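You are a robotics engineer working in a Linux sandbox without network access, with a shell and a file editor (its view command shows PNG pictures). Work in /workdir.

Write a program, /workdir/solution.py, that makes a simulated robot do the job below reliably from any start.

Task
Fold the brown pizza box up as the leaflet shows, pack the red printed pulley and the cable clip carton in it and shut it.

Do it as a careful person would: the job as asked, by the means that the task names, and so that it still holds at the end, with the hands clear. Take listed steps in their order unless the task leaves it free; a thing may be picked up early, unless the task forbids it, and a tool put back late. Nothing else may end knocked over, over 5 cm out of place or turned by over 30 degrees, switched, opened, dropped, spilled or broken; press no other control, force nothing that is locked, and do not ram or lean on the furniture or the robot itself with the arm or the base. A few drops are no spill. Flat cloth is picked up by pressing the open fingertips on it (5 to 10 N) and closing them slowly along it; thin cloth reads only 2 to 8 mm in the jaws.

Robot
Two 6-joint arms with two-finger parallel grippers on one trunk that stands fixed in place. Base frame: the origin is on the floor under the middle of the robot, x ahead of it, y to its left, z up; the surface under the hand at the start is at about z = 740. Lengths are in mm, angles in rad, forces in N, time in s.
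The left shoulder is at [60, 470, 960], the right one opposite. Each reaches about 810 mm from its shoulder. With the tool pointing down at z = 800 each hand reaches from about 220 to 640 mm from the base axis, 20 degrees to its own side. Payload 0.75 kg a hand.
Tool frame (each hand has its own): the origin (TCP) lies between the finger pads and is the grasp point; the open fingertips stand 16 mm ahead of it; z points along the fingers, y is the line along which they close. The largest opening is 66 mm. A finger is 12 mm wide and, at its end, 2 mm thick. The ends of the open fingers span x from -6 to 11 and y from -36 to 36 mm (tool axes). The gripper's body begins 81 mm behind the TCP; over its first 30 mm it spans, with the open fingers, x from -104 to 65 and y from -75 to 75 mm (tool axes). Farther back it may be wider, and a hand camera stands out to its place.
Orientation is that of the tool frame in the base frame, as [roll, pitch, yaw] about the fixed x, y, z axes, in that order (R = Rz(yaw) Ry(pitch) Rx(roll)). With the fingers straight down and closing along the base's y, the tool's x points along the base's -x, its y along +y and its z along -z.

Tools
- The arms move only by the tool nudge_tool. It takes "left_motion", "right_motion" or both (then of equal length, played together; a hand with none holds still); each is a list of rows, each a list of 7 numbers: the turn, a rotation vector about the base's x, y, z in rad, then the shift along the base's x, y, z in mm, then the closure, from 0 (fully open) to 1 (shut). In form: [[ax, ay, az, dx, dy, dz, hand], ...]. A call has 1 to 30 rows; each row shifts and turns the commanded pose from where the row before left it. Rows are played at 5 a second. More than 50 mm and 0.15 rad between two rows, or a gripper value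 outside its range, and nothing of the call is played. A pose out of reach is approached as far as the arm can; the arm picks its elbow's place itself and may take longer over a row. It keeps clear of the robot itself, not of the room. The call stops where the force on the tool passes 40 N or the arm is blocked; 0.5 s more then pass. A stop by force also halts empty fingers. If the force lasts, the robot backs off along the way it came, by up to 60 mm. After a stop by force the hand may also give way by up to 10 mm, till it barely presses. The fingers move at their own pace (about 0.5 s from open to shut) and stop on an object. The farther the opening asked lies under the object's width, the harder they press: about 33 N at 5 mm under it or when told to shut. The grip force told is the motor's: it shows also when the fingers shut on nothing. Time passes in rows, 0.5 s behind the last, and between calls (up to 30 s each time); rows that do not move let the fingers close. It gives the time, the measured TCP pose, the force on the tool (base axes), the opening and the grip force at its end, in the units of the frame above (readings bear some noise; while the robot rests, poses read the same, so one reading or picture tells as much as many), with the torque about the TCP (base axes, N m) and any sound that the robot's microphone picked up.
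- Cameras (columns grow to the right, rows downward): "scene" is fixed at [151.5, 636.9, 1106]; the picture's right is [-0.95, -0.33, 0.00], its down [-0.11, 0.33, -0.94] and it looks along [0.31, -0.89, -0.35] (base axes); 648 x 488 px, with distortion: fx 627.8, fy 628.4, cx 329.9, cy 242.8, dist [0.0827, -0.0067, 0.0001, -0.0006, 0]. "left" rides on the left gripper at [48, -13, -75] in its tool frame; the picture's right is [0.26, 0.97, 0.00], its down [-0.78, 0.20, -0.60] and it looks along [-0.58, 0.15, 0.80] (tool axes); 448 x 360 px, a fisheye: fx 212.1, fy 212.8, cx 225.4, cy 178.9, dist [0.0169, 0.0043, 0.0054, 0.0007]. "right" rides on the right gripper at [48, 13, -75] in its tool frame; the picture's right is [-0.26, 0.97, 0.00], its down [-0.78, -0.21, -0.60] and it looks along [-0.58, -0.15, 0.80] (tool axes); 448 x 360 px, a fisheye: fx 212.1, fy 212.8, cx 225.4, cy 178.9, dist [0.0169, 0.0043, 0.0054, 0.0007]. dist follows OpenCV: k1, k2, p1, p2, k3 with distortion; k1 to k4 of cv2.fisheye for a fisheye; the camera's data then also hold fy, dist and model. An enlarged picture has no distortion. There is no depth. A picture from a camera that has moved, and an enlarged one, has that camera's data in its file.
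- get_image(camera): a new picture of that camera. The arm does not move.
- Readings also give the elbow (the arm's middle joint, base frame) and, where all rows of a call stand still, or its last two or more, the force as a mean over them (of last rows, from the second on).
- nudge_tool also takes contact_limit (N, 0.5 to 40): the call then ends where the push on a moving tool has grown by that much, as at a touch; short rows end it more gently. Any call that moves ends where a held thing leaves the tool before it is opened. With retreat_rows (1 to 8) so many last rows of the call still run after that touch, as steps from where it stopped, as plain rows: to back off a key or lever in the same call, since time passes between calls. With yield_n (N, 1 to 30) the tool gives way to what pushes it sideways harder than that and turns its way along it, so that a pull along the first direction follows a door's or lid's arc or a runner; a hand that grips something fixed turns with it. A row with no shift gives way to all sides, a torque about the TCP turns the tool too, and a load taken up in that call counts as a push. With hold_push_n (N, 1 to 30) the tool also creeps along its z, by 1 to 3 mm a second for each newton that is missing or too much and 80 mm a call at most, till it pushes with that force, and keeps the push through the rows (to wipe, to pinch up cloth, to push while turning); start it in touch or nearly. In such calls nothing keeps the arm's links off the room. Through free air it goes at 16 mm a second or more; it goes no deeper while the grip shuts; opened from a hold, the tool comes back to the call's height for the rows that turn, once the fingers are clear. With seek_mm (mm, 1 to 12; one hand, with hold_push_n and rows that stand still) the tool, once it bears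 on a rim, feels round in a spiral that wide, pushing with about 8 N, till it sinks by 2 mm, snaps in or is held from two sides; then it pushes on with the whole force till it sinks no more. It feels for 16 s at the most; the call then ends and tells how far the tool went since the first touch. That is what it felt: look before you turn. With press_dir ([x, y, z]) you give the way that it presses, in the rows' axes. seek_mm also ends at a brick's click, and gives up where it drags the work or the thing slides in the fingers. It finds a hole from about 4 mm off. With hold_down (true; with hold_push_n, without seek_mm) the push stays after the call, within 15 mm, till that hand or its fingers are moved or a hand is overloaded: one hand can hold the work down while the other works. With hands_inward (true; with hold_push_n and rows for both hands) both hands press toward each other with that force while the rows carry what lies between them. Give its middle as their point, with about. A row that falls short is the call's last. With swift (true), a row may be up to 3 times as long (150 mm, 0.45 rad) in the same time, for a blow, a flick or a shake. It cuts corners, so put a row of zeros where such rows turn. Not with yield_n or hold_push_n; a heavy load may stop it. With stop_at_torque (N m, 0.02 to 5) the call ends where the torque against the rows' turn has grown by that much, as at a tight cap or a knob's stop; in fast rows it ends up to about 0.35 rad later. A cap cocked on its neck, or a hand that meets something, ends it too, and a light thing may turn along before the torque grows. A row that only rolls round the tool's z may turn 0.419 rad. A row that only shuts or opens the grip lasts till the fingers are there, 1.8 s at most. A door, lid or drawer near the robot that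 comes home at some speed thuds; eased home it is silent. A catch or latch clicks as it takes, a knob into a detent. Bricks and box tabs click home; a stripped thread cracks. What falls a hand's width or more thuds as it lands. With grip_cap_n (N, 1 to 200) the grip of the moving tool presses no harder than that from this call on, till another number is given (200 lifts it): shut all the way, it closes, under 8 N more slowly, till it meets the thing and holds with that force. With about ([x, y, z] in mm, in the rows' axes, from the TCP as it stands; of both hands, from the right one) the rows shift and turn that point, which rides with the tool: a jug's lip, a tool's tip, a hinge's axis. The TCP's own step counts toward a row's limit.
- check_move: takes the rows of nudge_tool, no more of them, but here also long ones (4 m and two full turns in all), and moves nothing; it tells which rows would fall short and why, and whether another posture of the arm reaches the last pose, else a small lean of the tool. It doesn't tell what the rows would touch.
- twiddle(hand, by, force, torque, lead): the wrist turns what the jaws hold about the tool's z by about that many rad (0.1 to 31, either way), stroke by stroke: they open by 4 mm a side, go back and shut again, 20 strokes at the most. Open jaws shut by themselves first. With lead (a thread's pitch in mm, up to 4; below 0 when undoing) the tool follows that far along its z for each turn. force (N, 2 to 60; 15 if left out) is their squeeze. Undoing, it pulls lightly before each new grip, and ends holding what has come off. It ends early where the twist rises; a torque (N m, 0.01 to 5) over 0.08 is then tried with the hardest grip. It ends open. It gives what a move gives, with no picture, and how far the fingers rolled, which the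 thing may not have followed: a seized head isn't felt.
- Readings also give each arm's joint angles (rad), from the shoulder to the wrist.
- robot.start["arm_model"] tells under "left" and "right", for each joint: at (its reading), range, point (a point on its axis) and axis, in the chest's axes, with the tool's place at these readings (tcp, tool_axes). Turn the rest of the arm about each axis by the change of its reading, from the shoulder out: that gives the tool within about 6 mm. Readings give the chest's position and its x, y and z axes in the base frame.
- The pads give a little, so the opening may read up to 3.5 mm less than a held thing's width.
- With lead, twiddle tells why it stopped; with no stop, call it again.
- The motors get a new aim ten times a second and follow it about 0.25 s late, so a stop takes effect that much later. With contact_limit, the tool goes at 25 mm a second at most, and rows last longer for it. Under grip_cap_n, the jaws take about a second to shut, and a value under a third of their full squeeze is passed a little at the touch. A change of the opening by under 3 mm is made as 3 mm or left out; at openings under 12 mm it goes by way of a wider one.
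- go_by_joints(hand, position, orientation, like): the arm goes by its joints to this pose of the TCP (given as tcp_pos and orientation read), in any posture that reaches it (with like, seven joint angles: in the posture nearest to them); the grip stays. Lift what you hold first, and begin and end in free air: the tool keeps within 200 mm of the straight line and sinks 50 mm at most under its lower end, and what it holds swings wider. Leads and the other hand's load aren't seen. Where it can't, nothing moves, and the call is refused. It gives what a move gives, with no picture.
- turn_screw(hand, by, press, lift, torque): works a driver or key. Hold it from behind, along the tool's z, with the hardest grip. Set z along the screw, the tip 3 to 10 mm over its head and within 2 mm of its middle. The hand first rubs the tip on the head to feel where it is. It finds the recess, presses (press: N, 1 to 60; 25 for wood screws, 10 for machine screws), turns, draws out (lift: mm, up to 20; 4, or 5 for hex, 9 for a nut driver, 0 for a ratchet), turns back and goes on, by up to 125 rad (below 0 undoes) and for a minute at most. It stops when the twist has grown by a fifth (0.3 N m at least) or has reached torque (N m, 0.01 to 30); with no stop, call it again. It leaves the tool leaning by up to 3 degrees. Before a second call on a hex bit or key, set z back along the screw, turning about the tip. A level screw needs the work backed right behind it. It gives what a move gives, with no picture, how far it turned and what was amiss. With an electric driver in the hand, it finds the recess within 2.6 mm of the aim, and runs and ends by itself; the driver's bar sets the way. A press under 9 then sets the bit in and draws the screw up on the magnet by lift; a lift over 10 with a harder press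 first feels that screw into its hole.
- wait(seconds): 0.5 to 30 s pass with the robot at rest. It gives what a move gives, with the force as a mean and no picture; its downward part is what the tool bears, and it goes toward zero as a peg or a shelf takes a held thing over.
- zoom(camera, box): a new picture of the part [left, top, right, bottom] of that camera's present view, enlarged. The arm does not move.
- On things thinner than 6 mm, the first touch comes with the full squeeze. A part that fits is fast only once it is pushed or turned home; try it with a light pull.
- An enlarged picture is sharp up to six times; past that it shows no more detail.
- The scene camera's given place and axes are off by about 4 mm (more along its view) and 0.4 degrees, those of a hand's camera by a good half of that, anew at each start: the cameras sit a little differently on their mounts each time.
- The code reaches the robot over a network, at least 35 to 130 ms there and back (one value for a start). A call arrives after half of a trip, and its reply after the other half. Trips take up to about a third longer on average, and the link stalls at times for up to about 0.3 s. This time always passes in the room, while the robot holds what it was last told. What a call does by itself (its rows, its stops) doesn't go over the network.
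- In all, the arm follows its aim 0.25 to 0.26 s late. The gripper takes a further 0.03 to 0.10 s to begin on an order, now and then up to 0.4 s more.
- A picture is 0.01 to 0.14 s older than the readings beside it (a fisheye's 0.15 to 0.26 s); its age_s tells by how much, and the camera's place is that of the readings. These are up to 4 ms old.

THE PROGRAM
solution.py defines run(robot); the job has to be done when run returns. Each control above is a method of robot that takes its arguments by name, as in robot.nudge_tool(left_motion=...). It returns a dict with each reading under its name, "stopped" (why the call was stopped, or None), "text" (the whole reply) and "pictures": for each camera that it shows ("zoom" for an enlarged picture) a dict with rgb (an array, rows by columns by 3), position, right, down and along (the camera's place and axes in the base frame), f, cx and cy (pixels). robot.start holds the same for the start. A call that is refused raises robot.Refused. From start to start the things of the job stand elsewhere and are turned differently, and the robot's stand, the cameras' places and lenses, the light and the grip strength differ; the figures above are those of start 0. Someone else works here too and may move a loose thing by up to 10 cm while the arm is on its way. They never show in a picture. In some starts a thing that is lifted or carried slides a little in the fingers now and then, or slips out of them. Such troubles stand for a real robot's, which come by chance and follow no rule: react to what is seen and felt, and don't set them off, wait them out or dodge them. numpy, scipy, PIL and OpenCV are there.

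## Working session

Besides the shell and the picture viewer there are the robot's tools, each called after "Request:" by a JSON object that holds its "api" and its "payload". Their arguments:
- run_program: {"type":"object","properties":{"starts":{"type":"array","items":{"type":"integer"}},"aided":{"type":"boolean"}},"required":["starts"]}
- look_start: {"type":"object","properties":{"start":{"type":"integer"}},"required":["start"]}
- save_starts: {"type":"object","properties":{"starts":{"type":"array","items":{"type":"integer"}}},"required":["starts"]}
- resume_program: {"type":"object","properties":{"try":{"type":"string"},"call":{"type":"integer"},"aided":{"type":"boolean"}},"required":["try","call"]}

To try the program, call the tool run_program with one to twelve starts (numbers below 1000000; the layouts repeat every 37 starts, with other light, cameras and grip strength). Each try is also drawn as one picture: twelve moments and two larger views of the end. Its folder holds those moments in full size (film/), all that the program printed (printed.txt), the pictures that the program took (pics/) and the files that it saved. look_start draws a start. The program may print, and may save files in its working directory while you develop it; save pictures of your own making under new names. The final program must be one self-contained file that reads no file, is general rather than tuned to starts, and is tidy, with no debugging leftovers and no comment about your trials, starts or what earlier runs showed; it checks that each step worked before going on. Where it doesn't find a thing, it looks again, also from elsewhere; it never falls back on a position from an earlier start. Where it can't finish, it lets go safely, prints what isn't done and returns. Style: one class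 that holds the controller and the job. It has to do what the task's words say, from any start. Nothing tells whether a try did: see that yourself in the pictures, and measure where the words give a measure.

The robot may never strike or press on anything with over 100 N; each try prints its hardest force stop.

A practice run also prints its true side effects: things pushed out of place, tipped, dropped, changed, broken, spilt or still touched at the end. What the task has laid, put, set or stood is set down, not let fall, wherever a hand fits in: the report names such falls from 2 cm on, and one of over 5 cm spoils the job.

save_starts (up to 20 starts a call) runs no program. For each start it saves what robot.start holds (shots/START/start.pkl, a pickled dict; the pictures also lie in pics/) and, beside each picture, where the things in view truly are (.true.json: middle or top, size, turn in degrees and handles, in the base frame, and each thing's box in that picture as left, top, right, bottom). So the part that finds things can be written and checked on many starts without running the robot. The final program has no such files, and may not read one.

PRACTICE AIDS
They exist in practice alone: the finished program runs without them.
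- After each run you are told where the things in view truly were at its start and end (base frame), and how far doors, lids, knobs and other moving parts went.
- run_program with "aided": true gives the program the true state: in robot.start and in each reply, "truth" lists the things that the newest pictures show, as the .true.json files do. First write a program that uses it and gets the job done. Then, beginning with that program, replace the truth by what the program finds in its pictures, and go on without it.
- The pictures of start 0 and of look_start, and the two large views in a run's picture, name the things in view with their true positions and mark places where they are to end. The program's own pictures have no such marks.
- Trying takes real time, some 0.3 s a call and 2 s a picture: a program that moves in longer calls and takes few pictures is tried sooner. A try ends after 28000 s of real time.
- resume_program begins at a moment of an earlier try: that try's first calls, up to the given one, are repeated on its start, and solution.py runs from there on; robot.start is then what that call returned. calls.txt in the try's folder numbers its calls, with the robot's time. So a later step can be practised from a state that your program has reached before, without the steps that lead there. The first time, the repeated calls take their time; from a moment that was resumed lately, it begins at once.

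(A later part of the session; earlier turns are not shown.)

Request:
{"api": "run_program", "payload": {"starts": [1,2,3,5,6,7,8,9], "aided": true}}

```text
start 1: the program ran to its end; ended at 293 s after 164 calls; force stops 1, the hardest at 40 N; side effects: order box right side is still touched; picture: runs/059_start1/film.png
truly, at the start (base frame, mm): brown pizza box middle [387.0, 10.0, 741.0], turned -167.0 degrees; red printed pulley middle [596.0, -76.0, 748.0], turned -171.0 degrees; brown pizza box inside top [388.0, 8.0, 743.0], turned -167.0 degrees; cable clip carton middle [587.0, 59.0, 748.0], turned -170.0 degrees; brown pizza box wall top middle [357.0, 146.0, 741.0], turned to -0.0 degrees (shut 90.0, open 0.0); brown pizza box front wall middle [363.0, 118.0, 741.0], turned to -0.0 degrees (shut 90.0, open 0.0); brown pizza box inner wall middle [351.0, 172.0, 741.0], turned to 0.0 degrees (shut 90.0, open 0.0); brown pizza box right front ear middle [259.0, 96.0, 741.0], turned to -0.0 degrees (shut 90.0, open 0.0); brown pizza box right back ear middle [308.0, -121.0, 741.0], turned to 0.0 degrees (shut 90.0, open 0.0); brown pizza box left front ear middle [466.0, 143.0, 741.0], turned to -0.0 degrees (shut 90.0, open 0.0); brown pizza box right side middle [284.0, -13.0, 741.0], turned to 0.0 degrees (shut 90.0, open 0.0); brown pizza box right lid wing middle [342.0, -226.0, 741.0], turned to 0.0 degrees (shut 90.0, open 0.0); brown pizza box back wall middle [412.0, -99.0, 741.0], turned to -0.0 degrees (shut 90.0, open 0.0); brown pizza box lid middle [435.0, -202.0, 741.0], turned to 0.0 degrees (shut 90.0, open 0.0); brown pizza box left side middle [491.0, 33.0, 741.0], turned to 0.0 degrees (shut 90.0, open 0.0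); red scrap tray middle [455.0, 295.0, 754.0], turned -90.0 degrees
truly, at the end (base frame, mm): brown pizza box middle [392.0, -4.0, 741.0], turned 179.0 degrees; red printed pulley middle [596.0, -76.0, 748.0], turned -171.0 degrees; brown pizza box inside top [392.0, -6.0, 743.0], turned 179.0 degrees; cable clip carton middle [587.0, 59.0, 748.0], turned -170.0 degrees; brown pizza box right side middle [311.0, -3.0, 766.0], turned to 90.1 degrees (shut 90.0, open 0.0); brown pizza box inner wall middle [394.0, 114.0, 807.0], turned to 0.5 degrees (shut 90.0, open 0.0); brown pizza box wall top middle [394.0, 117.0, 780.0], turned to 50.7 degrees (shut 90.0, open 0.0); brown pizza box right back ear middle [336.0, -92.0, 766.0], turned to 78.5 degrees (shut 90.0, open 0.0); brown pizza box front wall middle [394.0, 100.0, 759.0], turned to 45.0 degrees (shut 90.0, open 0.0); brown pizza box right front ear middle [341.0, 82.0, 766.0], turned to 86.9 degrees (shut 90.0, open 0.0); brown pizza box left front ear middle [450.0, 83.0, 770.0], turned to 81.1 degrees (shut 90.0, open 0.0); brown pizza box back wall middle [391.0, -115.0, 742.0], turned to 0.1 degrees (shut 90.0, open 0.0); red scrap tray middle [455.0, 295.0, 754.0], turned -90.0 degrees; brown pizza box left back ear middle [449.0, -92.0, 770.0], turned to 82.2 degrees (shut 90.0, open 0.0); brown pizza box left side middle [477.0, -5.0, 766.0], turned to 81.7 degrees (shut 90.0, open 0.0); brown pizza box right lid wing middle [293.0, -223.0, 742.0], turned to 0.3 degrees (shut 90.0, open 0.0)
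truly, parts that move: brown pizza box wall top turns from 90 (shut) to 0 (open) degrees: -0 at the start, -0.4 to 97.2 on the way, 50.7 at the end; brown pizza box front wall turns from 90 (shut) to 0 (open) degrees: -0 at the start, -2.4 to 90.5 on the way, 45 at the end; brown pizza box inner wall turns from 90 (shut) to 0 (open) degrees: 0 at the start, -0.1 to 11.6 on the way, 0.5 at the end; brown pizza box right front ear turns from 90 (shut) to 0 (open) degrees: -0 at the start, -7.6 to 138.8 on the way, 86.9 at the end; brown pizza box right back ear turns from 90 (shut) to 0 (open) degrees: 0 at the start, -7.6 to 136.6 on the way, 78.5 at the end; brown pizza box left front ear turns from 90 (shut) to 0 (open) degrees: -0 at the start, -4.9 to 140.9 on the way, 81.1 at the end; brown pizza box right side turns from 90 (shut) to 0 (open) degrees: 0 at the start, 0 to 138.2 on the way, 90.1 at the end; brown pizza box right lid wing turns from 90 (shut) to 0 (open) degrees: 0 at the start, 0 to 0.4 on the way, 0.3 at the end
fold_wall far: the far wall does not stand
fold_wall near: stopped in row 4 (left hand): the force on the tool passed its limit at 40 N (the readings are from after the stop); the commanded pose is now the measured one
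EXC TypeError("can't multiply sequence by non-int of type 'numpy.bool'")

start 2: the program ran to its end; ended at 209 s after 116 calls; force stops 0; side effects: order box right side is still touched; picture: runs/059_start2/film.png
truly, at the start (base frame, mm): brown pizza box middle [416.0, 74.0, 741.0], turned -180.0 degrees; red printed pulley middle [619.0, -61.0, 748.0], turned 167.0 degrees; brown pizza box inside top [416.0, 72.0, 743.0], turned -180.0 degrees; cable clip carton middle [584.0, 223.0, 748.0], turned 111.0 degrees; purple bed glue middle [287.0, -635.0, 787.0], turned -90.0 degrees; bed cleaner bottle middle [350.0, -590.0, 789.0], turned -90.0 degrees; red oil bottle middle [287.0, -700.0, 784.0], turned -90.0 degrees; orange dusting brush middle [287.0, -765.0, 782.0], turned -90.0 degrees; brown pizza box inner wall middle [415.0, 240.0, 741.0], turned to 0.0 degrees (shut 90.0, open 0.0); brown pizza box wall top middle [415.0, 213.0, 741.0], turned to -0.0 degrees (shut 90.0, open 0.0); brown pizza box front wall middle [415.0, 185.0, 741.0], turned to -0.0 degrees (shut 90.0, open 0.0); red scrap tray middle [505.0, 395.0, 754.0], turned -90.0 degrees; brown pizza box left front ear middle [521.0, 187.0, 741.0], turned to -0.0 degrees (shut 90.0, open 0.0); brown pizza box right front ear middle [309.0, 186.0, 741.0], turned to -0.0 degrees (shut 90.0, open 0.0); teal caddy middle [495.0, -491.0, 757.0], turned -90.0 degrees; white carrying handle middle [325.0, -445.0, 790.0], turned 0.0 degrees
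truly, at the end (base frame, mm): brown pizza box middle [399.0, 59.0, 741.0], turned 177.0 degrees; red printed pulley middle [619.0, -61.0, 748.0], turned 167.0 degrees; brown pizza box inside top [399.0, 58.0, 743.0], turned 177.0 degrees; cable clip carton middle [584.0, 223.0, 748.0], turned 111.0 degrees; brown pizza box right side middle [318.0, 63.0, 766.0], turned to 89.6 degrees (shut 90.0, open 0.0); brown pizza box inner wall middle [405.0, 175.0, 809.0], turned to 0.9 degrees (shut 90.0, open 0.0); brown pizza box wall top middle [405.0, 178.0, 782.0], turned to 46.9 degrees (shut 90.0, open 0.0); brown pizza box front wall middle [404.0, 162.0, 760.0], turned to 48.4 degrees (shut 90.0, open 0.0); brown pizza box right back ear middle [340.0, -27.0, 766.0], turned to 78.3 degrees (shut 90.0, open 0.0); brown pizza box right front ear middle [351.0, 147.0, 766.0], turned to 86.8 degrees (shut 90.0, open 0.0); brown pizza box left front ear middle [460.0, 145.0, 770.0], turned to 80.1 degrees (shut 90.0, open 0.0); brown pizza box back wall middle [394.0, -52.0, 742.0], turned to 0.1 degrees (shut 90.0, open 0.0); brown pizza box left back ear middle [453.0, -32.0, 769.0], turned to 78.9 degrees (shut 90.0, open 0.0); brown pizza box left side middle [484.0, 55.0, 766.0], turned to 82.0 degrees (shut 90.0, open 0.0); red scrap tray middle [505.0, 395.0, 754.0], turned -90.0 degrees; brown pizza box right lid wing middle [293.0, -156.0, 742.0], turned to 0.1 degrees (shut 90.0, open 0.0)
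truly, parts that move: brown pizza box inner wall turns from 90 (shut) to 0 (open) degrees: 0 at the start, 0 to 12.3 on the way, 0.9 at the end; brown pizza box wall top turns from 90 (shut) to 0 (open) degrees: -0 at the start, -0 to 88.1 on the way, 46.9 at the end; brown pizza box front wall turns from 90 (shut) to 0 (open) degrees: -0 at the start, -0.4 to 90.5 on the way, 48.4 at the end; brown pizza box left front ear turns from 90 (shut) to 0 (open) degrees: -0 at the start, -5.8 to 139.3 on the way, 80.1 at the end; brown pizza box right front ear turns from 90 (shut) to 0 (open) degrees: -0 at the start, -8.4 to 142.3 on the way, 86.8 at the end; brown pizza box lid turns from 90 (shut) to 0 (open) degrees: 0 at the start, -0.1 to 0.3 on the way, -0.1 at the end; brown pizza box right lid wing turns from 90 (shut) to 0 (open) degrees: 0 at the start, 0 to 0.1 on the way, 0.1 at the end; brown pizza box lid flap turns from 90 (shut) to 0 (open) degrees: 0 at the start, 0 to 0 on the way, 0 at the end
EXC TypeError("can't multiply sequence by non-int of type 'numpy.bool'")

start 3: the program ran to its end; ended at 213 s after 119 calls; force stops 0; side effects: order box right side is still touched; picture: runs/059_start3/film.png
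truly, at the start (base frame, mm): brown pizza box middle [376.0, -2.0, 741.0], turned 168.0 degrees; red printed pulley middle [544.0, -101.0, 748.0], turned 149.0 degrees; brown pizza box inside top [375.0, -4.0, 743.0], turned 168.0 degrees; cable clip carton middle [568.0, 125.0, 748.0], turned -11.0 degrees; brown pizza box back wall middle [352.0, -111.0, 741.0], turned to -0.0 degrees (shut 90.0, open 0.0); brown pizza box inner wall middle [411.0, 160.0, 741.0], turned to 0.0 degrees (shut 90.0, open 0.0); brown pizza box wall top middle [406.0, 134.0, 741.0], turned to -0.0 degrees (shut 90.0, open 0.0); brown pizza box front wall middle [400.0, 106.0, 741.0], turned to -0.0 degrees (shut 90.0, open 0.0); brown pizza box lid middle [329.0, -215.0, 741.0], turned to 0.0 degrees (shut 90.0, open 0.0); brown pizza box right front ear middle [296.0, 130.0, 741.0], turned to -0.0 degrees (shut 90.0, open 0.0); brown pizza box right back ear middle [248.0, -88.0, 741.0], turned to 0.0 degrees (shut 90.0, open 0.0); brown pizza box right lid wing middle [234.0, -197.0, 741.0], turned to 0.0 degrees (shut 90.0, open 0.0); brown pizza box left back ear middle [455.0, -133.0, 741.0], turned to 0.0 degrees (shut 90.0, open 0.0); brown pizza box left lid wing middle [422.0, -238.0, 741.0], turned to 0.0 degrees (shut 90.0, open 0.0); brown pizza box left front ear middle [503.0, 85.0, 741.0], turned to -0.0 degrees (shut 90.0, open 0.0); brown pizza box right side middle [272.0, 20.0, 741.0], turned to 0.0 degrees (shut 90.0, open 0.0)
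truly, at the end (base frame, mm): brown pizza box middle [391.0, 47.0, 741.0], turned 173.0 degrees; red printed pulley middle [544.0, -101.0, 748.0], turned 149.0 degrees; brown pizza box inside top [391.0, 46.0, 743.0], turned 173.0 degrees; cable clip carton middle [568.0, 125.0, 748.0], turned -11.0 degrees; brown pizza box right side middle [310.0, 57.0, 766.0], turned to 89.3 degrees (shut 90.0, open 0.0); brown pizza box inner wall middle [404.0, 164.0, 808.0], turned to 0.7 degrees (shut 90.0, open 0.0); brown pizza box wall top middle [404.0, 166.0, 781.0], turned to 49.0 degrees (shut 90.0, open 0.0); brown pizza box right back ear middle [326.0, -35.0, 766.0], turned to 77.5 degrees (shut 90.0, open 0.0); brown pizza box front wall middle [403.0, 150.0, 759.0], turned to 46.6 degrees (shut 90.0, open 0.0); brown pizza box right front ear middle [348.0, 138.0, 766.0], turned to 86.3 degrees (shut 90.0, open 0.0); brown pizza box left front ear middle [457.0, 129.0, 770.0], turned to 79.4 degrees (shut 90.0, open 0.0); brown pizza box back wall middle [378.0, -63.0, 742.0], turned to 0.2 degrees (shut 90.0, open 0.0); red scrap tray middle [455.0, 345.0, 754.0], turned -90.0 degrees; brown pizza box left back ear middle [439.0, -47.0, 770.0], turned to 80.1 degrees (shut 90.0, open 0.0); brown pizza box left side middle [475.0, 38.0, 766.0], turned to 81.6 degrees (shut 90.0, open 0.0); brown pizza box right lid wing middle [270.0, -161.0, 742.0], turned to 0.2 degrees (shut 90.0, open 0.0)
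truly, parts that move: brown pizza box back wall turns from 90 (shut) to 0 (open) degrees: -0 at the start, -0.3 to 0.3 on the way, 0.2 at the end; brown pizza box inner wall turns from 90 (shut) to 0 (open) degrees: 0 at the start, 0 to 12.2 on the way, 0.7 at the end; brown pizza box wall top turns from 90 (shut) to 0 (open) degrees: -0 at the start, -0 to 92.5 on the way, 49 at the end; brown pizza box front wall turns from 90 (shut) to 0 (open) degrees: -0 at the start, -0 to 90.5 on the way, 46.6 at the end; brown pizza box lid turns from 90 (shut) to 0 (open) degrees: 0 at the start, -0.1 to 0.1 on the way, -0.1 at the end; brown pizza box right front ear turns from 90 (shut) to 0 (open) degrees: -0 at the start, -16.5 to 137.1 on the way, 86.3 at the end; brown pizza box right back ear turns from 90 (shut) to 0 (open) degrees: 0 at the start, -16.5 to 135 on the way, 77.5 at the end; brown pizza box right lid wing turns from 90 (shut) to 0 (open) degrees: 0 at the start, 0 to 0.3 on the way, 0.2 at the end
EXC TypeError("can't multiply sequence by non-int of type 'numpy.bool'")

start 5: the program ran to its end; ended at 247 s after 149 calls; force stops 1, the hardest at 40 N; side effects: order box right side is still touched; picture: runs/059_start5/film.png
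truly, at the start (base frame, mm): brown pizza box middle [385.0, 95.0, 741.0], turned 174.0 degrees; red printed pulley middle [557.0, 130.0, 748.0], turned -78.0 degrees; brown pizza box inside top [385.0, 93.0, 743.0], turned 174.0 degrees; cable clip carton middle [542.0, -112.0, 748.0], turned 17.0 degrees; brown pizza box lid middle [362.0, -121.0, 741.0], turned to 0.0 degrees (shut 90.0, open 0.0); brown pizza box back wall middle [373.0, -16.0, 741.0], turned to -0.0 degrees (shut 90.0, open 0.0); brown pizza box right lid wing middle [266.0, -114.0, 741.0], turned to 0.0 degrees (shut 90.0, open 0.0); brown pizza box right back ear middle [268.0, -4.0, 741.0], turned to 0.0 degrees (shut 90.0, open 0.0); brown pizza box left lid wing middle [457.0, -135.0, 741.0], turned to 0.0 degrees (shut 90.0, open 0.0); brown pizza box left back ear middle [479.0, -27.0, 741.0], turned to 0.0 degrees (shut 90.0, open 0.0); brown pizza box lid flap middle [351.0, -222.0, 741.0], turned to 0.0 degrees (shut 90.0, open 0.0); brown pizza box right side middle [280.0, 106.0, 741.0], turned to 0.0 degrees (shut 90.0, open 0.0); brown pizza box right front ear middle [292.0, 218.0, 741.0], turned to -0.0 degrees (shut 90.0, open 0.0); brown pizza box front wall middle [397.0, 205.0, 741.0], turned to -0.0 degrees (shut 90.0, open 0.0); brown pizza box wall top middle [400.0, 233.0, 741.0], turned to -0.0 degrees (shut 90.0, open 0.0); brown pizza box left side middle [491.0, 83.0, 741.0], turned to 0.0 degrees (shut 90.0, open 0.0)
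truly, at the end (base frame, mm): brown pizza box middle [391.0, 43.0, 741.0], turned 175.0 degrees; red printed pulley middle [563.0, 133.0, 748.0], turned -76.0 degrees; brown pizza box inside top [390.0, 42.0, 743.0], turned 175.0 degrees; cable clip carton middle [542.0, -112.0, 748.0], turned 17.0 degrees; brown pizza box right side middle [309.0, 51.0, 766.0], turned to 89.5 degrees (shut 90.0, open 0.0); brown pizza box inner wall middle [401.0, 160.0, 808.0], turned to 0.8 degrees (shut 90.0, open 0.0); brown pizza box wall top middle [401.0, 163.0, 781.0], turned to 48.8 degrees (shut 90.0, open 0.0); brown pizza box front wall middle [400.0, 147.0, 759.0], turned to 46.5 degrees (shut 90.0, open 0.0); brown pizza box right front ear middle [346.0, 133.0, 766.0], turned to 86.5 degrees (shut 90.0, open 0.0); brown pizza box right back ear middle [328.0, -40.0, 766.0], turned to 77.9 degrees (shut 90.0, open 0.0); brown pizza box left front ear middle [454.0, 127.0, 770.0], turned to 79.5 degrees (shut 90.0, open 0.0); brown pizza box back wall middle [381.0, -68.0, 742.0], turned to 0.1 degrees (shut 90.0, open 0.0); red scrap tray middle [455.0, 345.0, 754.0], turned -90.0 degrees; brown pizza box left back ear middle [441.0, -49.0, 769.0], turned to 80.4 degrees (shut 90.0, open 0.0); brown pizza box left side middle [475.0, 36.0, 766.0], turned to 82.0 degrees (shut 90.0, open 0.0); brown pizza box right lid wing middle [275.0, -168.0, 742.0], turned to 0.2 degrees (shut 90.0, open 0.0)
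truly, parts that move: brown pizza box lid turns from 90 (shut) to 0 (open) degrees: 0 at the start, -0.1 to 0.1 on the way, -0.1 at the end; brown pizza box back wall turns from 90 (shut) to 0 (open) degrees: -0 at the start, -0.1 to 0.4 on the way, 0.1 at the end; brown pizza box right lid wing turns from 90 (shut) to 0 (open) degrees: 0 at the start, 0 to 0.3 on the way, 0.2 at the end; brown pizza box right back ear turns from 90 (shut) to 0 (open) degrees: 0 at the start, -14.2 to 135.8 on the way, 77.9 at the end; brown pizza box left lid wing turns from 90 (shut) to 0 (open) degrees: 0 at the start, 0 to 0.1 on the way, 0.1 at the end; brown pizza box left back ear turns from 90 (shut) to 0 (open) degrees: 0 at the start, -6 to 140.3 on the way, 80.4 at the end; brown pizza box lid flap turns from 90 (shut) to 0 (open) degrees: 0 at the start, 0 to 0 on the way, 0 at the end; brown pizza box right side turns from 90 (shut) to 0 (open) degrees: 0 at the start, 0 to 141.4 on the way, 89.5 at the end
fold_wall near: stopped in row 3 (right hand): the force on the tool passed its limit at 40 N (the readings are from after the stop); the commanded pose is now the measured one
EXC TypeError("can't multiply sequence by non-int of type 'numpy.bool'")

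start 6: the program ran to its end; ended at 273 s after 167 calls; force stops 0; side effects: order box right side is still touched; picture: runs/059_start6/film.png
truly, at the start (base frame, mm): brown pizza box middle [424.0, -28.0, 741.0], turned -159.0 degrees; red printed pulley middle [646.0, 85.0, 748.0], turned 87.0 degrees; brown pizza box inside top [425.0, -29.0, 743.0], turned -159.0 degrees; cable clip carton middle [628.0, -110.0, 748.0], turned 156.0 degrees; brown pizza box right back ear middle [366.0, -169.0, 741.0], turned to 0.0 degrees (shut 90.0, open 0.0); brown pizza box right lid wing middle [415.0, -268.0, 741.0], turned to 0.0 degrees (shut 90.0, open 0.0); brown pizza box back wall middle [465.0, -131.0, 741.0], turned to -0.0 degrees (shut 90.0, open 0.0); brown pizza box lid middle [503.0, -230.0, 741.0], turned to 0.0 degrees (shut 90.0, open 0.0); brown pizza box right side middle [325.0, -66.0, 741.0], turned to 0.0 degrees (shut 90.0, open 0.0); clogged drive shaft middle [505.0, 670.0, 779.0], turned -90.0 degrees; orange shaft holder middle [505.0, 670.0, 747.0], turned -90.0 degrees; brown pizza box lid flap middle [540.0, -325.0, 741.0], turned to 0.0 degrees (shut 90.0, open 0.0); big white gear middle [490.0, 500.0, 808.0], turned -90.0 degrees; green bearing cover middle [490.0, 500.0, 791.0], turned -90.0 degrees; brown pizza box left lid wing middle [594.0, -198.0, 741.0], turned to 0.0 degrees (shut 90.0, open 0.0); brown pizza box left back ear middle [563.0, -92.0, 741.0], turned to 0.0 degrees (shut 90.0, open 0.0)
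truly, at the end (base frame, mm): brown pizza box middle [384.0, -7.0, 741.0], turned 175.0 degrees; red printed pulley middle [646.0, 85.0, 748.0], turned 87.0 degrees; brown pizza box inside top [384.0, -8.0, 743.0], turned 175.0 degrees; cable clip carton middle [629.0, -110.0, 748.0], turned 156.0 degrees; brown pizza box right side middle [302.0, 0.0, 766.0], turned to 89.1 degrees (shut 90.0, open 0.0); brown pizza box inner wall middle [393.0, 105.0, 810.0], turned to 3.1 degrees (shut 90.0, open 0.0); brown pizza box wall top middle [394.0, 110.0, 783.0], turned to 47.1 degrees (shut 90.0, open 0.0); brown pizza box right back ear middle [322.0, -90.0, 766.0], turned to 79.4 degrees (shut 90.0, open 0.0); brown pizza box front wall middle [393.0, 95.0, 761.0], turned to 50.9 degrees (shut 90.0, open 0.0); brown pizza box right front ear middle [339.0, 83.0, 766.0], turned to 86.5 degrees (shut 90.0, open 0.0); brown pizza box left front ear middle [448.0, 76.0, 770.0], turned to 81.3 degrees (shut 90.0, open 0.0); brown pizza box back wall middle [375.0, -117.0, 742.0], turned to 0.2 degrees (shut 90.0, open 0.0); brown pizza box left back ear middle [435.0, -100.0, 769.0], turned to 77.3 degrees (shut 90.0, open 0.0); brown pizza box left side middle [469.0, -14.0, 766.0], turned to 82.0 degrees (shut 90.0, open 0.0); red scrap tray middle [505.0, 295.0, 754.0], turned -90.0 degrees; brown pizza box right lid wing middle [270.0, -218.0, 742.0], turned to 0.1 degrees (shut 90.0, open 0.0)
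truly, parts that move: brown pizza box right back ear turns from 90 (shut) to 0 (open) degrees: 0 at the start, -10.8 to 138.5 on the way, 79.4 at the end; brown pizza box right lid wing turns from 90 (shut) to 0 (open) degrees: 0 at the start, 0 to 0.1 on the way, 0.1 at the end; brown pizza box back wall turns from 90 (shut) to 0 (open) degrees: -0 at the start, -0.4 to 0.4 on the way, 0.2 at the end; brown pizza box lid turns from 90 (shut) to 0 (open) degrees: 0 at the start, -0.1 to 0.1 on the way, -0.1 at the end; brown pizza box right side turns from 90 (shut) to 0 (open) degrees: 0 at the start, 0 to 139.8 on the way, 89.1 at the end; brown pizza box lid flap turns from 90 (shut) to 0 (open) degrees: 0 at the start, 0 to 0 on the way, 0 at the end; brown pizza box left lid wing turns from 90 (shut) to 0 (open) degrees: 0 at the start, 0 to 0.1 on the way, 0.1 at the end; brown pizza box left back ear turns from 90 (shut) to 0 (open) degrees: 0 at the start, -5.9 to 135.4 on the way, 77.3 at the end
fold_front : the front wall does not stand
EXC TypeError("can't multiply sequence by non-int of type 'numpy.bool'")

start 7: the program ran to its end; ended at 211 s after 127 calls; force stops 0; side effects: order box right side is still touched; picture: runs/059_start7/film.png
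truly, at the start (base frame, mm): brown pizza box middle [439.0, 204.0, 741.0], turned 173.0 degrees; red printed pulley middle [644.0, 136.0, 748.0], turned -147.0 degrees; brown pizza box inside top [438.0, 202.0, 743.0], turned 173.0 degrees; cable clip carton middle [635.0, -68.0, 748.0], turned 69.0 degrees; orange dusting brush middle [287.0, -665.0, 782.0], turned -90.0 degrees; red oil bottle middle [287.0, -600.0, 784.0], turned -90.0 degrees; purple bed glue middle [287.0, -535.0, 787.0], turned -90.0 degrees; bed cleaner bottle middle [350.0, -490.0, 789.0], turned -90.0 degrees; yellow cloth middle [478.0, -781.0, 757.0], its own corners [[558.0, -703.0, 743.0], [542.0, -744.0, 743.0], [386.0, -837.0, 743.0], [402.0, -698.0, 743.0]], 35% lying open; brown pizza box inner wall middle [460.0, 369.0, 741.0], turned to 0.0 degrees (shut 90.0, open 0.0); brown pizza box wall top middle [456.0, 342.0, 741.0], turned to -0.0 degrees (shut 90.0, open 0.0); brown pizza box front wall middle [453.0, 314.0, 741.0], turned to -0.0 degrees (shut 90.0, open 0.0); red scrap tray middle [505.0, 495.0, 754.0], turned -90.0 degrees; brown pizza box right front ear middle [348.0, 329.0, 741.0], turned to -0.0 degrees (shut 90.0, open 0.0); teal caddy middle [495.0, -391.0, 757.0], turned -90.0 degrees; brown pizza box left front ear middle [558.0, 302.0, 741.0], turned to -0.0 degrees (shut 90.0, open 0.0)
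truly, at the end (base frame, mm): brown pizza box middle [401.0, 94.0, 741.0], turned 176.0 degrees; red printed pulley middle [644.0, 136.0, 748.0], turned -147.0 degrees; brown pizza box inside top [400.0, 92.0, 743.0], turned 176.0 degrees; cable clip carton middle [635.0, -68.0, 748.0], turned 69.0 degrees; brown pizza box right side middle [319.0, 100.0, 766.0], turned to 89.9 degrees (shut 90.0, open 0.0); brown pizza box inner wall middle [408.0, 211.0, 809.0], turned to 0.9 degrees (shut 90.0, open 0.0); brown pizza box wall top middle [409.0, 213.0, 782.0], turned to 45.7 degrees (shut 90.0, open 0.0); brown pizza box right back ear middle [340.0, 9.0, 766.0], turned to 77.6 degrees (shut 90.0, open 0.0); brown pizza box front wall middle [407.0, 197.0, 760.0], turned to 48.1 degrees (shut 90.0, open 0.0); brown pizza box right front ear middle [354.0, 182.0, 766.0], turned to 87.0 degrees (shut 90.0, open 0.0); brown pizza box left front ear middle [463.0, 179.0, 770.0], turned to 79.7 degrees (shut 90.0, open 0.0); brown pizza box back wall middle [393.0, -17.0, 742.0], turned to 0.1 degrees (shut 90.0, open 0.0); brown pizza box left back ear middle [453.0, 1.0, 770.0], turned to 76.9 degrees (shut 90.0, open 0.0); brown pizza box left side middle [485.0, 88.0, 766.0], turned to 81.6 degrees (shut 90.0, open 0.0); brown pizza box right lid wing middle [290.0, -120.0, 742.0], turned to 0.3 degrees (shut 90.0, open 0.0); brown pizza box lid middle [386.0, -123.0, 742.0], turned to -0.1 degrees (shut 90.0, open 0.0)
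truly, parts that move: brown pizza box inner wall turns from 90 (shut) to 0 (open) degrees: 0 at the start, 0 to 13.1 on the way, 0.9 at the end; brown pizza box wall top turns from 90 (shut) to 0 (open) degrees: -0 at the start, -0 to 86.5 on the way, 45.7 at the end; brown pizza box front wall turns from 90 (shut) to 0 (open) degrees: -0 at the start, -0.7 to 90.5 on the way, 48.1 at the end; brown pizza box right front ear turns from 90 (shut) to 0 (open) degrees: -0 at the start, -10.3 to 138.7 on the way, 87 at the end; brown pizza box left front ear turns from 90 (shut) to 0 (open) degrees: -0 at the start, -4.9 to 138.3 on the way, 79.7 at the end; brown pizza box lid flap turns from 90 (shut) to 0 (open) degrees: 0 at the start, 0 to 0.6 on the way, 0.6 at the end; brown pizza box right side turns from 90 (shut) to 0 (open) degrees: 0 at the start, 0 to 139.5 on the way, 89.9 at the end; brown pizza box right back ear turns from 90 (shut) to 0 (open) degrees: 0 at the start, -10.3 to 135.5 on the way, 77.6 at the end
EXC TypeError("can't multiply sequence by non-int of type 'numpy.bool'")

start 8: the program ran to its end; ended at 263 s after 144 calls; force stops 0; side effects: order box right side is still touched; picture: runs/059_start8/film.png
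truly, at the start (base frame, mm): brown pizza box middle [337.0, -21.0, 741.0], turned 173.0 degrees; red printed pulley middle [575.0, 106.0, 748.0], turned -80.0 degrees; brown pizza box inside top [336.0, -23.0, 743.0], turned 173.0 degrees; cable clip carton middle [531.0, -121.0, 748.0], turned 119.0 degrees; brown pizza box left back ear middle [429.0, -143.0, 741.0], turned to 0.0 degrees (shut 90.0, open 0.0); brown pizza box back wall middle [324.0, -131.0, 741.0], turned to -0.0 degrees (shut 90.0, open 0.0); brown pizza box left lid wing middle [407.0, -251.0, 741.0], turned to 0.0 degrees (shut 90.0, open 0.0); brown pizza box lid middle [312.0, -237.0, 741.0], turned to 0.0 degrees (shut 90.0, open 0.0); brown pizza box left side middle [442.0, -33.0, 741.0], turned to 0.0 degrees (shut 90.0, open 0.0); brown pizza box front wall middle [349.0, 90.0, 741.0], turned to -0.0 degrees (shut 90.0, open 0.0); brown pizza box wall top middle [353.0, 117.0, 741.0], turned to -0.0 degrees (shut 90.0, open 0.0); brown pizza box inner wall middle [356.0, 145.0, 741.0], turned to 0.0 degrees (shut 90.0, open 0.0); brown pizza box right back ear middle [219.0, -119.0, 741.0], turned to 0.0 degrees (shut 90.0, open 0.0); brown pizza box right lid wing middle [216.0, -229.0, 741.0], turned to 0.0 degrees (shut 90.0, open 0.0); brown pizza box right front ear middle [244.0, 103.0, 741.0], turned to -0.0 degrees (shut 90.0, open 0.0); brown pizza box lid flap middle [300.0, -337.0, 741.0], turned to 0.0 degrees (shut 90.0, open 0.0)
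truly, at the end (base frame, mm): brown pizza box middle [387.0, 43.0, 741.0], turned 177.0 degrees; red printed pulley middle [576.0, 106.0, 748.0], turned -80.0 degrees; brown pizza box inside top [387.0, 41.0, 743.0], turned 177.0 degrees; cable clip carton middle [533.0, -121.0, 748.0], turned 117.0 degrees; brown pizza box right side middle [305.0, 47.0, 766.0], turned to 89.3 degrees (shut 90.0, open 0.0); brown pizza box inner wall middle [393.0, 160.0, 809.0], turned to 0.8 degrees (shut 90.0, open 0.0); brown pizza box wall top middle [393.0, 162.0, 781.0], turned to 45.9 degrees (shut 90.0, open 0.0); brown pizza box right back ear middle [327.0, -42.0, 766.0], turned to 79.5 degrees (shut 90.0, open 0.0); brown pizza box front wall middle [393.0, 146.0, 760.0], turned to 47.4 degrees (shut 90.0, open 0.0); brown pizza box right front ear middle [339.0, 131.0, 766.0], turned to 86.4 degrees (shut 90.0, open 0.0); brown pizza box left front ear middle [448.0, 126.0, 770.0], turned to 83.6 degrees (shut 90.0, open 0.0); brown pizza box back wall middle [381.0, -68.0, 742.0], turned to 0.1 degrees (shut 90.0, open 0.0); brown pizza box left back ear middle [440.0, -47.0, 770.0], turned to 82.9 degrees (shut 90.0, open 0.0); red scrap tray middle [455.0, 345.0, 754.0], turned -90.0 degrees; brown pizza box left side middle [472.0, 38.0, 766.0], turned to 81.7 degrees (shut 90.0, open 0.0); brown pizza box right lid wing middle [279.0, -172.0, 742.0], turned to 0.2 degrees (shut 90.0, open 0.0)
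truly, parts that move: brown pizza box left back ear turns from 90 (shut) to 0 (open) degrees: 0 at the start, -4.8 to 144.2 on the way, 82.9 at the end; brown pizza box back wall turns from 90 (shut) to 0 (open) degrees: -0 at the start, -0.1 to 0.4 on the way, 0.1 at the end; brown pizza box left lid wing turns from 90 (shut) to 0 (open) degrees: 0 at the start, 0 to 0.2 on the way, 0.2 at the end; brown pizza box lid turns from 90 (shut) to 0 (open) degrees: 0 at the start, -0.1 to 0.2 on the way, -0.1 at the end; brown pizza box left side turns from 90 (shut) to 0 (open) degrees: 0 at the start, 0 to 136.9 on the way, 81.7 at the end; brown pizza box front wall turns from 90 (shut) to 0 (open) degrees: -0 at the start, -1.8 to 90.5 on the way, 47.4 at the end; brown pizza box wall top turns from 90 (shut) to 0 (open) degrees: -0 at the start, -0 to 87.2 on the way, 45.9 at the end; brown pizza box inner wall turns from 90 (shut) to 0 (open) degrees: 0 at the start, 0 to 12.4 on the way, 0.8 at the end
fold_wall far: the far wall does not stand
EXC TypeError("can't multiply sequence by non-int of type 'numpy.bool'")

start 9: the program ran to its end; ended at 250 s after 146 calls; force stops 1, the hardest at 40 N; side effects: order box right side is still touched; picture: runs/059_start9/film.png
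truly, at the start (base frame, mm): brown pizza box middle [393.0, 12.0, 741.0], turned 178.0 degrees; red printed pulley middle [570.0, -9.0, 748.0], turned 13.0 degrees; brown pizza box inside top [393.0, 11.0, 743.0], turned 178.0 degrees; cable clip carton middle [612.0, -105.0, 748.0], turned 76.0 degrees; brown pizza box right front ear middle [291.0, 128.0, 741.0], turned to -0.0 degrees (shut 90.0, open 0.0); brown pizza box front wall middle [396.0, 123.0, 741.0], turned to -0.0 degrees (shut 90.0, open 0.0); brown pizza box wall top middle [397.0, 151.0, 741.0], turned to -0.0 degrees (shut 90.0, open 0.0); brown pizza box right side middle [287.0, 16.0, 741.0], turned to 0.0 degrees (shut 90.0, open 0.0); brown pizza box inner wall middle [398.0, 179.0, 741.0], turned to 0.0 degrees (shut 90.0, open 0.0); brown pizza box left front ear middle [502.0, 121.0, 741.0], turned to -0.0 degrees (shut 90.0, open 0.0); brown pizza box left side middle [499.0, 9.0, 741.0], turned to 0.0 degrees (shut 90.0, open 0.0); brown pizza box right back ear middle [283.0, -95.0, 741.0], turned to 0.0 degrees (shut 90.0, open 0.0); brown pizza box back wall middle [389.0, -99.0, 741.0], turned to -0.0 degrees (shut 90.0, open 0.0); brown pizza box right lid wing middle [290.0, -205.0, 741.0], turned to 0.0 degrees (shut 90.0, open 0.0); brown pizza box lid middle [386.0, -205.0, 741.0], turned to 0.0 degrees (shut 90.0, open 0.0); red scrap tray middle [455.0, 295.0, 754.0], turned -90.0 degrees
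truly, at the end (base frame, mm): brown pizza box middle [392.0, 1.0, 741.0], turned 176.0 degrees; red printed pulley middle [570.0, -9.0, 748.0], turned 13.0 degrees; brown pizza box inside top [392.0, -1.0, 743.0], turned 176.0 degrees; brown pizza box right side middle [311.0, 7.0, 766.0], turned to 89.7 degrees (shut 90.0, open 0.0); brown pizza box inner wall middle [401.0, 119.0, 807.0], turned to 0.5 degrees (shut 90.0, open 0.0); brown pizza box wall top middle [401.0, 121.0, 780.0], turned to 49.3 degrees (shut 90.0, open 0.0); brown pizza box front wall middle [400.0, 104.0, 759.0], turned to 45.6 degrees (shut 90.0, open 0.0); brown pizza box right back ear middle [331.0, -83.0, 766.0], turned to 79.1 degrees (shut 90.0, open 0.0); brown pizza box right front ear middle [346.0, 89.0, 766.0], turned to 86.5 degrees (shut 90.0, open 0.0); brown pizza box left front ear middle [455.0, 85.0, 770.0], turned to 79.2 degrees (shut 90.0, open 0.0); brown pizza box back wall middle [384.0, -110.0, 742.0], turned to 0.1 degrees (shut 90.0, open 0.0); red scrap tray middle [455.0, 295.0, 754.0], turned -90.0 degrees; brown pizza box left back ear middle [444.0, -91.0, 769.0], turned to 79.5 degrees (shut 90.0, open 0.0); brown pizza box left side middle [477.0, -5.0, 766.0], turned to 82.0 degrees (shut 90.0, open 0.0); brown pizza box right lid wing middle [280.0, -212.0, 742.0], turned to 0.1 degrees (shut 90.0, open 0.0); brown pizza box lid middle [376.0, -216.0, 742.0], turned to -0.1 degrees (shut 90.0, open 0.0)
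truly, parts that move: brown pizza box right front ear turns from 90 (shut) to 0 (open) degrees: -0 at the start, -7.9 to 135 on the way, 86.5 at the end; brown pizza box front wall turns from 90 (shut) to 0 (open) degrees: -0 at the start, -1.7 to 90.5 on the way, 45.6 at the end; brown pizza box wall top turns from 90 (shut) to 0 (open) degrees: -0 at the start, -0 to 94.9 on the way, 49.3 at the end; brown pizza box right side turns from 90 (shut) to 0 (open) degrees: 0 at the start, 0 to 138.4 on the way, 89.7 at the end; brown pizza box inner wall turns from 90 (shut) to 0 (open) degrees: 0 at the start, 0 to 11.6 on the way, 0.5 at the end; brown pizza box left front ear turns from 90 (shut) to 0 (open) degrees: -0 at the start, -6 to 137.1 on the way, 79.2 at the end; brown pizza box left side turns from 90 (shut) to 0 (open) degrees: 0 at the start, 0 to 137.4 on the way, 82 at the end; brown pizza box right back ear turns from 90 (shut) to 0 (open) degrees: 0 at the start, -7.9 to 137.7 on the way, 79.1 at the end
fold_wall near: stopped in row 4 (left hand): the force on the tool passed its limit at 40 N (the readings are from after the stop); the commanded pose is now the measured one
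EXC TypeError("can't multiply sequence by non-int of type 'numpy.bool'")
```

```bash
cd /workdir; ./ls_ 059
```

```text
059_start1
 | s0(0 ) | s1(3 3s)[387 10] 13
   !! #47  fold_wall far: the far wall does not stand
  s2(67 119s)[390 54] 0 fS=66
   !! #78  fold_wall near: stopped in row 4 (left hand): the force on the tool passed its limit at 40 N (the readings are from after the sto
  s3(112 195s)[394 57] -1 nS=82 nFE=-7 nBE=-7 | s4(132 230s)[393 58] -1 fS=75 nBE=79 fBE=82 | s5(150 261s)[394 59] -1 nS=90 nFE=80 fFE=81 | s6(163 292s)[392 -4] -1 fS=82 nFE=87 FW=45 WT=51
   !! #164 TypeError: can't multiply sequence by non-int of type 'numpy.bool'

   !! #164  EXC TypeError("can't multiply sequence by non-int of type 'numpy.bool'")

059_start2
 | s0(0 ) | s1(3 3s)[416 74] 0 | s2(39 66s)[393 63] -2 fS=82 | s3(65 112s)[393 64] -2 nS=82 nFE=-7 nBE=-7 | s4(84 147s)[393 63] -2 fS=75 nBE=78 fBE=79 | s5(102 178s)[397 63] -3 nS=90 fS=78 nFE=82 fFE=80 | s6(115 207s)[399 59] -3 fS=82 nFE=87 FW=48 WT=47
   !! #116 TypeError: can't multiply sequence by non-int of type 'numpy.bool'

   !! #116  EXC TypeError("can't multiply sequence by non-int of type 'numpy.bool'")

059_start3
 | s0(0 ) | s1(3 3s)[376 -2] -12 | s2(40 68s)[387 47] -6 fS=81 | s3(67 115s)[388 48] -6 nS=84 | s4(87 151s)[388 49] -6 nS=81 fS=78 nFE=-3 nBE=78 fBE=80 | s5(105 182s)[389 51] -6 nS=90 nFE=79 fFE=79 | s6(118 211s)[391 47] -7 fS=82 nFE=86 FW=47 WT=49
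   !! #119 TypeError: can't multiply sequence by non-int of type 'numpy.bool'

   !! #119  EXC TypeError("can't multiply sequence by non-int of type 'numpy.bool'")

059_start5
 | s0(0 ) | s1(3 3s)[385 95] -6 | s2(38 64s)[389 63] -5 fS=82
   !! #53  fold_wall near: stopped in row 3 (right hand): the force on the tool passed its limit at 40 N (the readings are from after the st
  s3(87 142s)[393 62] -5 nS=84 nFE=-13 nBE=-13 | s4(116 186s)[389 54] -5 nS=80 fS=76 nBE=78 fBE=81 | s5(134 216s)[391 56] -5 nS=90 nFE=79 fFE=80 | s6(148 246s)[390 43] -5 fS=82 nFE=87 FW=47 WT=49
   !! #149 TypeError: can't multiply sequence by non-int of type 'numpy.bool'

   !! #149  EXC TypeError("can't multiply sequence by non-int of type 'numpy.bool'")

059_start6
 | s0(0 ) | s1(3 3s)[424 -28] 21 | s2(47 74s)[390 58] -2 fS=82 | s3(74 118s) nS=83 nFE=-10 nBE=-10 | s4(104 163s)[384 51] -4 fS=77 nBE=80 fBE=78 | s5(122 192s)[384 54] -4 nS=90 nFE=83 fFE=81
   !! #137  fold_front : the front wall does not stand
  s6(166 272s)[384 -7] -5 fS=82 nFE=87 FW=51 WT=47 IW=3
   !! #167 TypeError: can't multiply sequence by non-int of type 'numpy.bool'

   !! #167  EXC TypeError("can't multiply sequence by non-int of type 'numpy.bool'")

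059_start7
 | s0(0 ) | s1(3 3s)[439 204] -7 | s2(49 74s)[395 93] -3 fS=81 | s3(74 118s)[397 94] -3 nS=83 nFE=-9 nBE=-9 | s4(94 152s)[396 95] -3 fS=77 nBE=78 fBE=77 | s5(112 181s)[402 94] -3 nS=90 nFE=80 fFE=79 | s6(126 210s)[401 94] -4 fS=82 nFE=87 FW=48 WT=46
   !! #127 TypeError: can't multiply sequence by non-int of type 'numpy.bool'

   !! #127  EXC TypeError("can't multiply sequence by non-int of type 'numpy.bool'")

059_start8
 | s0(0 ) | s1(3 3s)[337 -21] -7
   !! #47  fold_wall far: the far wall does not stand
  s2(67 120s)[387 56] -3 fS=65 | s3(92 166s)[389 60] -3 nS=83 nFE=-9 nBE=-9 | s4(111 200s)[390 58] -3 nS=80 fS=77 nBE=80 fBE=83 | s5(129 231s)[389 59] -3 nS=90 nFE=79 fFE=84 | s6(143 261s)[387 43] -3 fS=82 nFE=86 FW=47 WT=46
   !! #144 TypeError: can't multiply sequence by non-int of type 'numpy.bool'

   !! #144  EXC TypeError("can't multiply sequence by non-int of type 'numpy.bool'")

059_start9
 | s0(0 ) | s1(3 3s)[393 12] -2 | s2(40 67s)[387 41] -3 fS=82
   !! #52  fold_wall near: stopped in row 4 (left hand): the force on the tool passed its limit at 40 N (the readings are from after the sto
  s3(86 143s)[390 42] -4 nS=82 nFE=-7 nBE=-7 | s4(114 188s)[387 47] -3 fS=79 nBE=79 fBE=80 | s5(132 218s)[390 47] -4 nS=90 nFE=78 fFE=79 | s6(145 248s)[392 1] -4 fS=82 nFE=87 FW=46 WT=49
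   !! #146 TypeError: can't multiply sequence by non-int of type 'numpy.bool'

   !! #146  EXC TypeError("can't multiply sequence by non-int of type 'numpy.bool'")

10:05:21
```

```bash
cd /workdir; ./cl 059_start8 18 67 190 | grep -v "^#.*pic"; grep -h touch runs/059_start*/log.txt | awk '{printf "%s%s ", $2, $4}' | cut -c1-900
```

```text
#18 25s R[-26 -135 6] lag[0 0 0] F[-2 -4 5] w0
 touch r err 2.2
#19 27s L[-43 116 44] lag[5 12 40] F[-1 -1 -3] w0 R[-24 -122 43] lag[2 13 37] F[0 -1 -3] w0 box[390 52 742] -3
#20 28s L[2 89 139] lag[50 -16 94] F[-4 3 -0] w66 R[1 -128 136] lag[27 5 90] F[-1 1 -3] w66
 fit l 0.98 [390 53 -4]
 fit r 0.99 [389 52 -4]
#23 31s R[-13 42 13] lag[-11 165 -130] F[-4 -5 2] w0
#24 32s R[-12 46 10] lag[3 0 -4] F[-4 -5 8] w0 box[390 54 741] -3
#25 33s R[-12 46 9] lag[0 0 -0] F[0 -1 16] w0
 touch r err 3.8
#26 35s R[-12 46 9] lag[0 0 -1] F[0 1 27] w0
#27 36s R[-12 46 9] lag[0 0 -1] F[-1 -3 23] w0
#28 38s L[86 56 16] lag[88 -32 -124] F[-3 2 2] w66
 fit l 0.91 [389 53 -4]
#30 40s L[107 51 9] lag[16 2 -15] F[8 -3 -1] w66
#31 41s L[106 51 9] lag[3 0 -3] F[6 -1 7] w66
#32 42s L[106 51 8] lag[0 0 -0] F[1 0 9] w66
 touch l err 2.6
#33 44s L[97 53 9] lag[-8 2 0] F[15 3 7] w66 R[-11 45 9] lag[1 0 -1] F[-11 -3 24] w0
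#34 46s L[94 54 22] lag[-3 3 13] F[21 1 -4] w66 box[389 54 741] -3 fS=15
#35 47s L[93 54 27] lag[-2 3 0] F[20 1 -2] w66 fS=21
#36 49s L[102 47 15] lag[8 -4 -16] F[-6 4 1] w66 R[-12 46 9] lag[0 1 -1] F[0 -3 24] w0 fS=5
#37 50s L[102 48 14] lag[-3 -3 1] F[-5 2 2] w66
#38 51s L[104 49 9] lag[-1 -2 -3] F[-6 3 7] w65
#39 52s L[104 49 9] lag[-1 -2 0] F[-8 5 11] w65
#40 53s L[104 49 9] lag[0 0 0] F[-5 3 6] w65
 touch l err 2.4
#41 54s L[97 50 9] lag[-7 1 0] F[8 0 3] w66
#42 58s L[65 50 52] lag[-33 -1 43] F[10 -2 -0] w66 R[-12 46 9] lag[0 1 -1] F[-5 -4 22] w0 fS=71
#43 60s L[40 48 34] lag[-25 -3 -18] F[10 -4 2] w31 R[-12 46 9] lag[0 1 -1] F[-1 -3 24] w0 fS=136 fFE=-3 fBE=-3
#44 72s L[39 49 34] lag[1 -3 5] F[7 -2 1] w31 R[-12 47 9] lag[-1 1 -1] F[0 -2 24] w0 box[389 55 741] -3 fFE=-5 fBE=-5
#45 74s L[101 52 86] lag[64 0 57] F[0 0 -3] w30 fS=81 fFE=-1 fBE=-1
#46 75s L[1 70 132] lag[-101 15 41] F[5 -4 -2] w66
 fit l 0.96 [389 56 -3] fS=81
 fit l 0.71 [389 56 -3] fS=34
 fit l 0.98 [389 57 -3] fS=-17
 judged 2 cover 0.93
!! TROUBLE fold_wall far: the far wall does not stand
#48 77s R[-8 42 10] lag[3 0 1] F[-1 -1 -0] w14 box[387 55 741] -3
#49 78s R[-8 15 36] lag[2 -26 26] F[3 5 -4] w14 box[387 54 741] -3
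#50 80s R[-9 17 127] lag[3 -1 85] F[1 0 -4] w14
#51 83s L[-12 111 233] lag[-14 38 103] F[0 0 -2] w66 R[-1 -200 232] lag[17 -209 105] F[5 4 0] w66
 fit l 0.73 [385 54 -3]
 fit r 0.66 [386 53 -3]
 fit l 1.0 [385 54 -3] fS=82
 fit r 0.88 [386 53 -3]
 fit l 1.0 [385 54 -3]
 fit r 0.87 [386 53 -3]
 fit l 0.93 [385 54 -3] fS=-36
 fit r 0.8 [386 52 -3]
 judged 1 cover 0.82
#54 89s R[-17 44 11] lag[-26 238 -224] F[-4 -4 3] w0
#55 90s R[-16 48 10] lag[-1 2 -3] F[-4 -6 9] w0 box[387 56 741] -3
#56 91s R[-16 48 10] lag[0 0 -0] F[-2 -3 14] w0
 touch r err 4.6
#57 92s R[-16 48 10] lag[0 0 -1] F[-1 0 28] w0
#58 94s R[-16 48 10] lag[0 0 -1] F[0 0 25] w0
#59 96s L[59 55 42] lag[73 -55 -188] F[-5 2 1] w66 fS=65
#60 97s L[38 40 35] lag[-24 -11 -8] F[3 -2 -2] w66
#61 100s L[43 36 34] lag[-12 -15 -8] F[-5 2 1] w66 R[-16 48 10] lag[0 0 -1] F[-3 0 25] w0
#62 103s L[25 50 18] lag[-39 -1 -22] F[6 -3 -3] w30 R[-16 48 9] lag[0 0 -1] F[3 2 29] w0
#63 115s L[24 49 19] lag[-13 -2 -10] F[4 -2 -2] w30 R[-16 48 10] lag[0 0 -1] F[1 1 26] w0
#64 117s L[102 51 87] lag[65 0 58] F[7 -3 -1] w30
#65 118s L[-1 73 129] lag[-103 17 39] F[5 -3 -2] w66
 fit l 0.98 [387 56 -3] fS=66
 fit l 0.95 [387 56 -3] fS=9
 fit l 0.95 [387 56 -3]
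 judged 0 cover 0.94
#67 120s R[-19 45 79] lag[-1 1 69] F[0 1 -3] w0
== mark s2 call 67
== step 2 fold the near wall up
l3.3 r3.4 l1.4 r2.0 r2.7 l1.5 l1.3 r3.8 r3.8 l1.7 r4.0 l2.0 l1.7 l1.2 l3.7 l1.2 r0.3 r0.7 l3.2 l3.4 r0.7 l2.0 l2.7 l2.1 l2.9 l2.8 r0.2 r2.6 l2.4 l2.4 r2.4 l3.1 l3.0 l2.4 l3.0 l2.6 r3.1 r2.8 l4.0 l3.8 r3.0 l3.8 r4.0 l3.8 l3.6 l3.1 r3.4 l1.4 l0.6 l4.9 r2.3 l-1.3 r1.2 r1.1 l5.0 l5.1 r1.0 l4.4 l4.6 l3.0 r0.6 l-0.6 l1.0 l0.2 l1.1 r7.5 l-1.0 r2.3 r2.5 l1.0 l0.7 r2.2 l1.1 l1.0 l-0.2 l0.9 l2.8 r0.7 l0.4 r2.2 r3.8 l2.6 l2.4 r4.6 r4.9 l2.9 l2.7 l1.1 l1.7 l3.9 r1.4 r1.8 l2.1 l2.2 r1.6 l3.7 r2.2 l2.6 l3.0 l2.3 r1.6 l3.5 l2.7 
```

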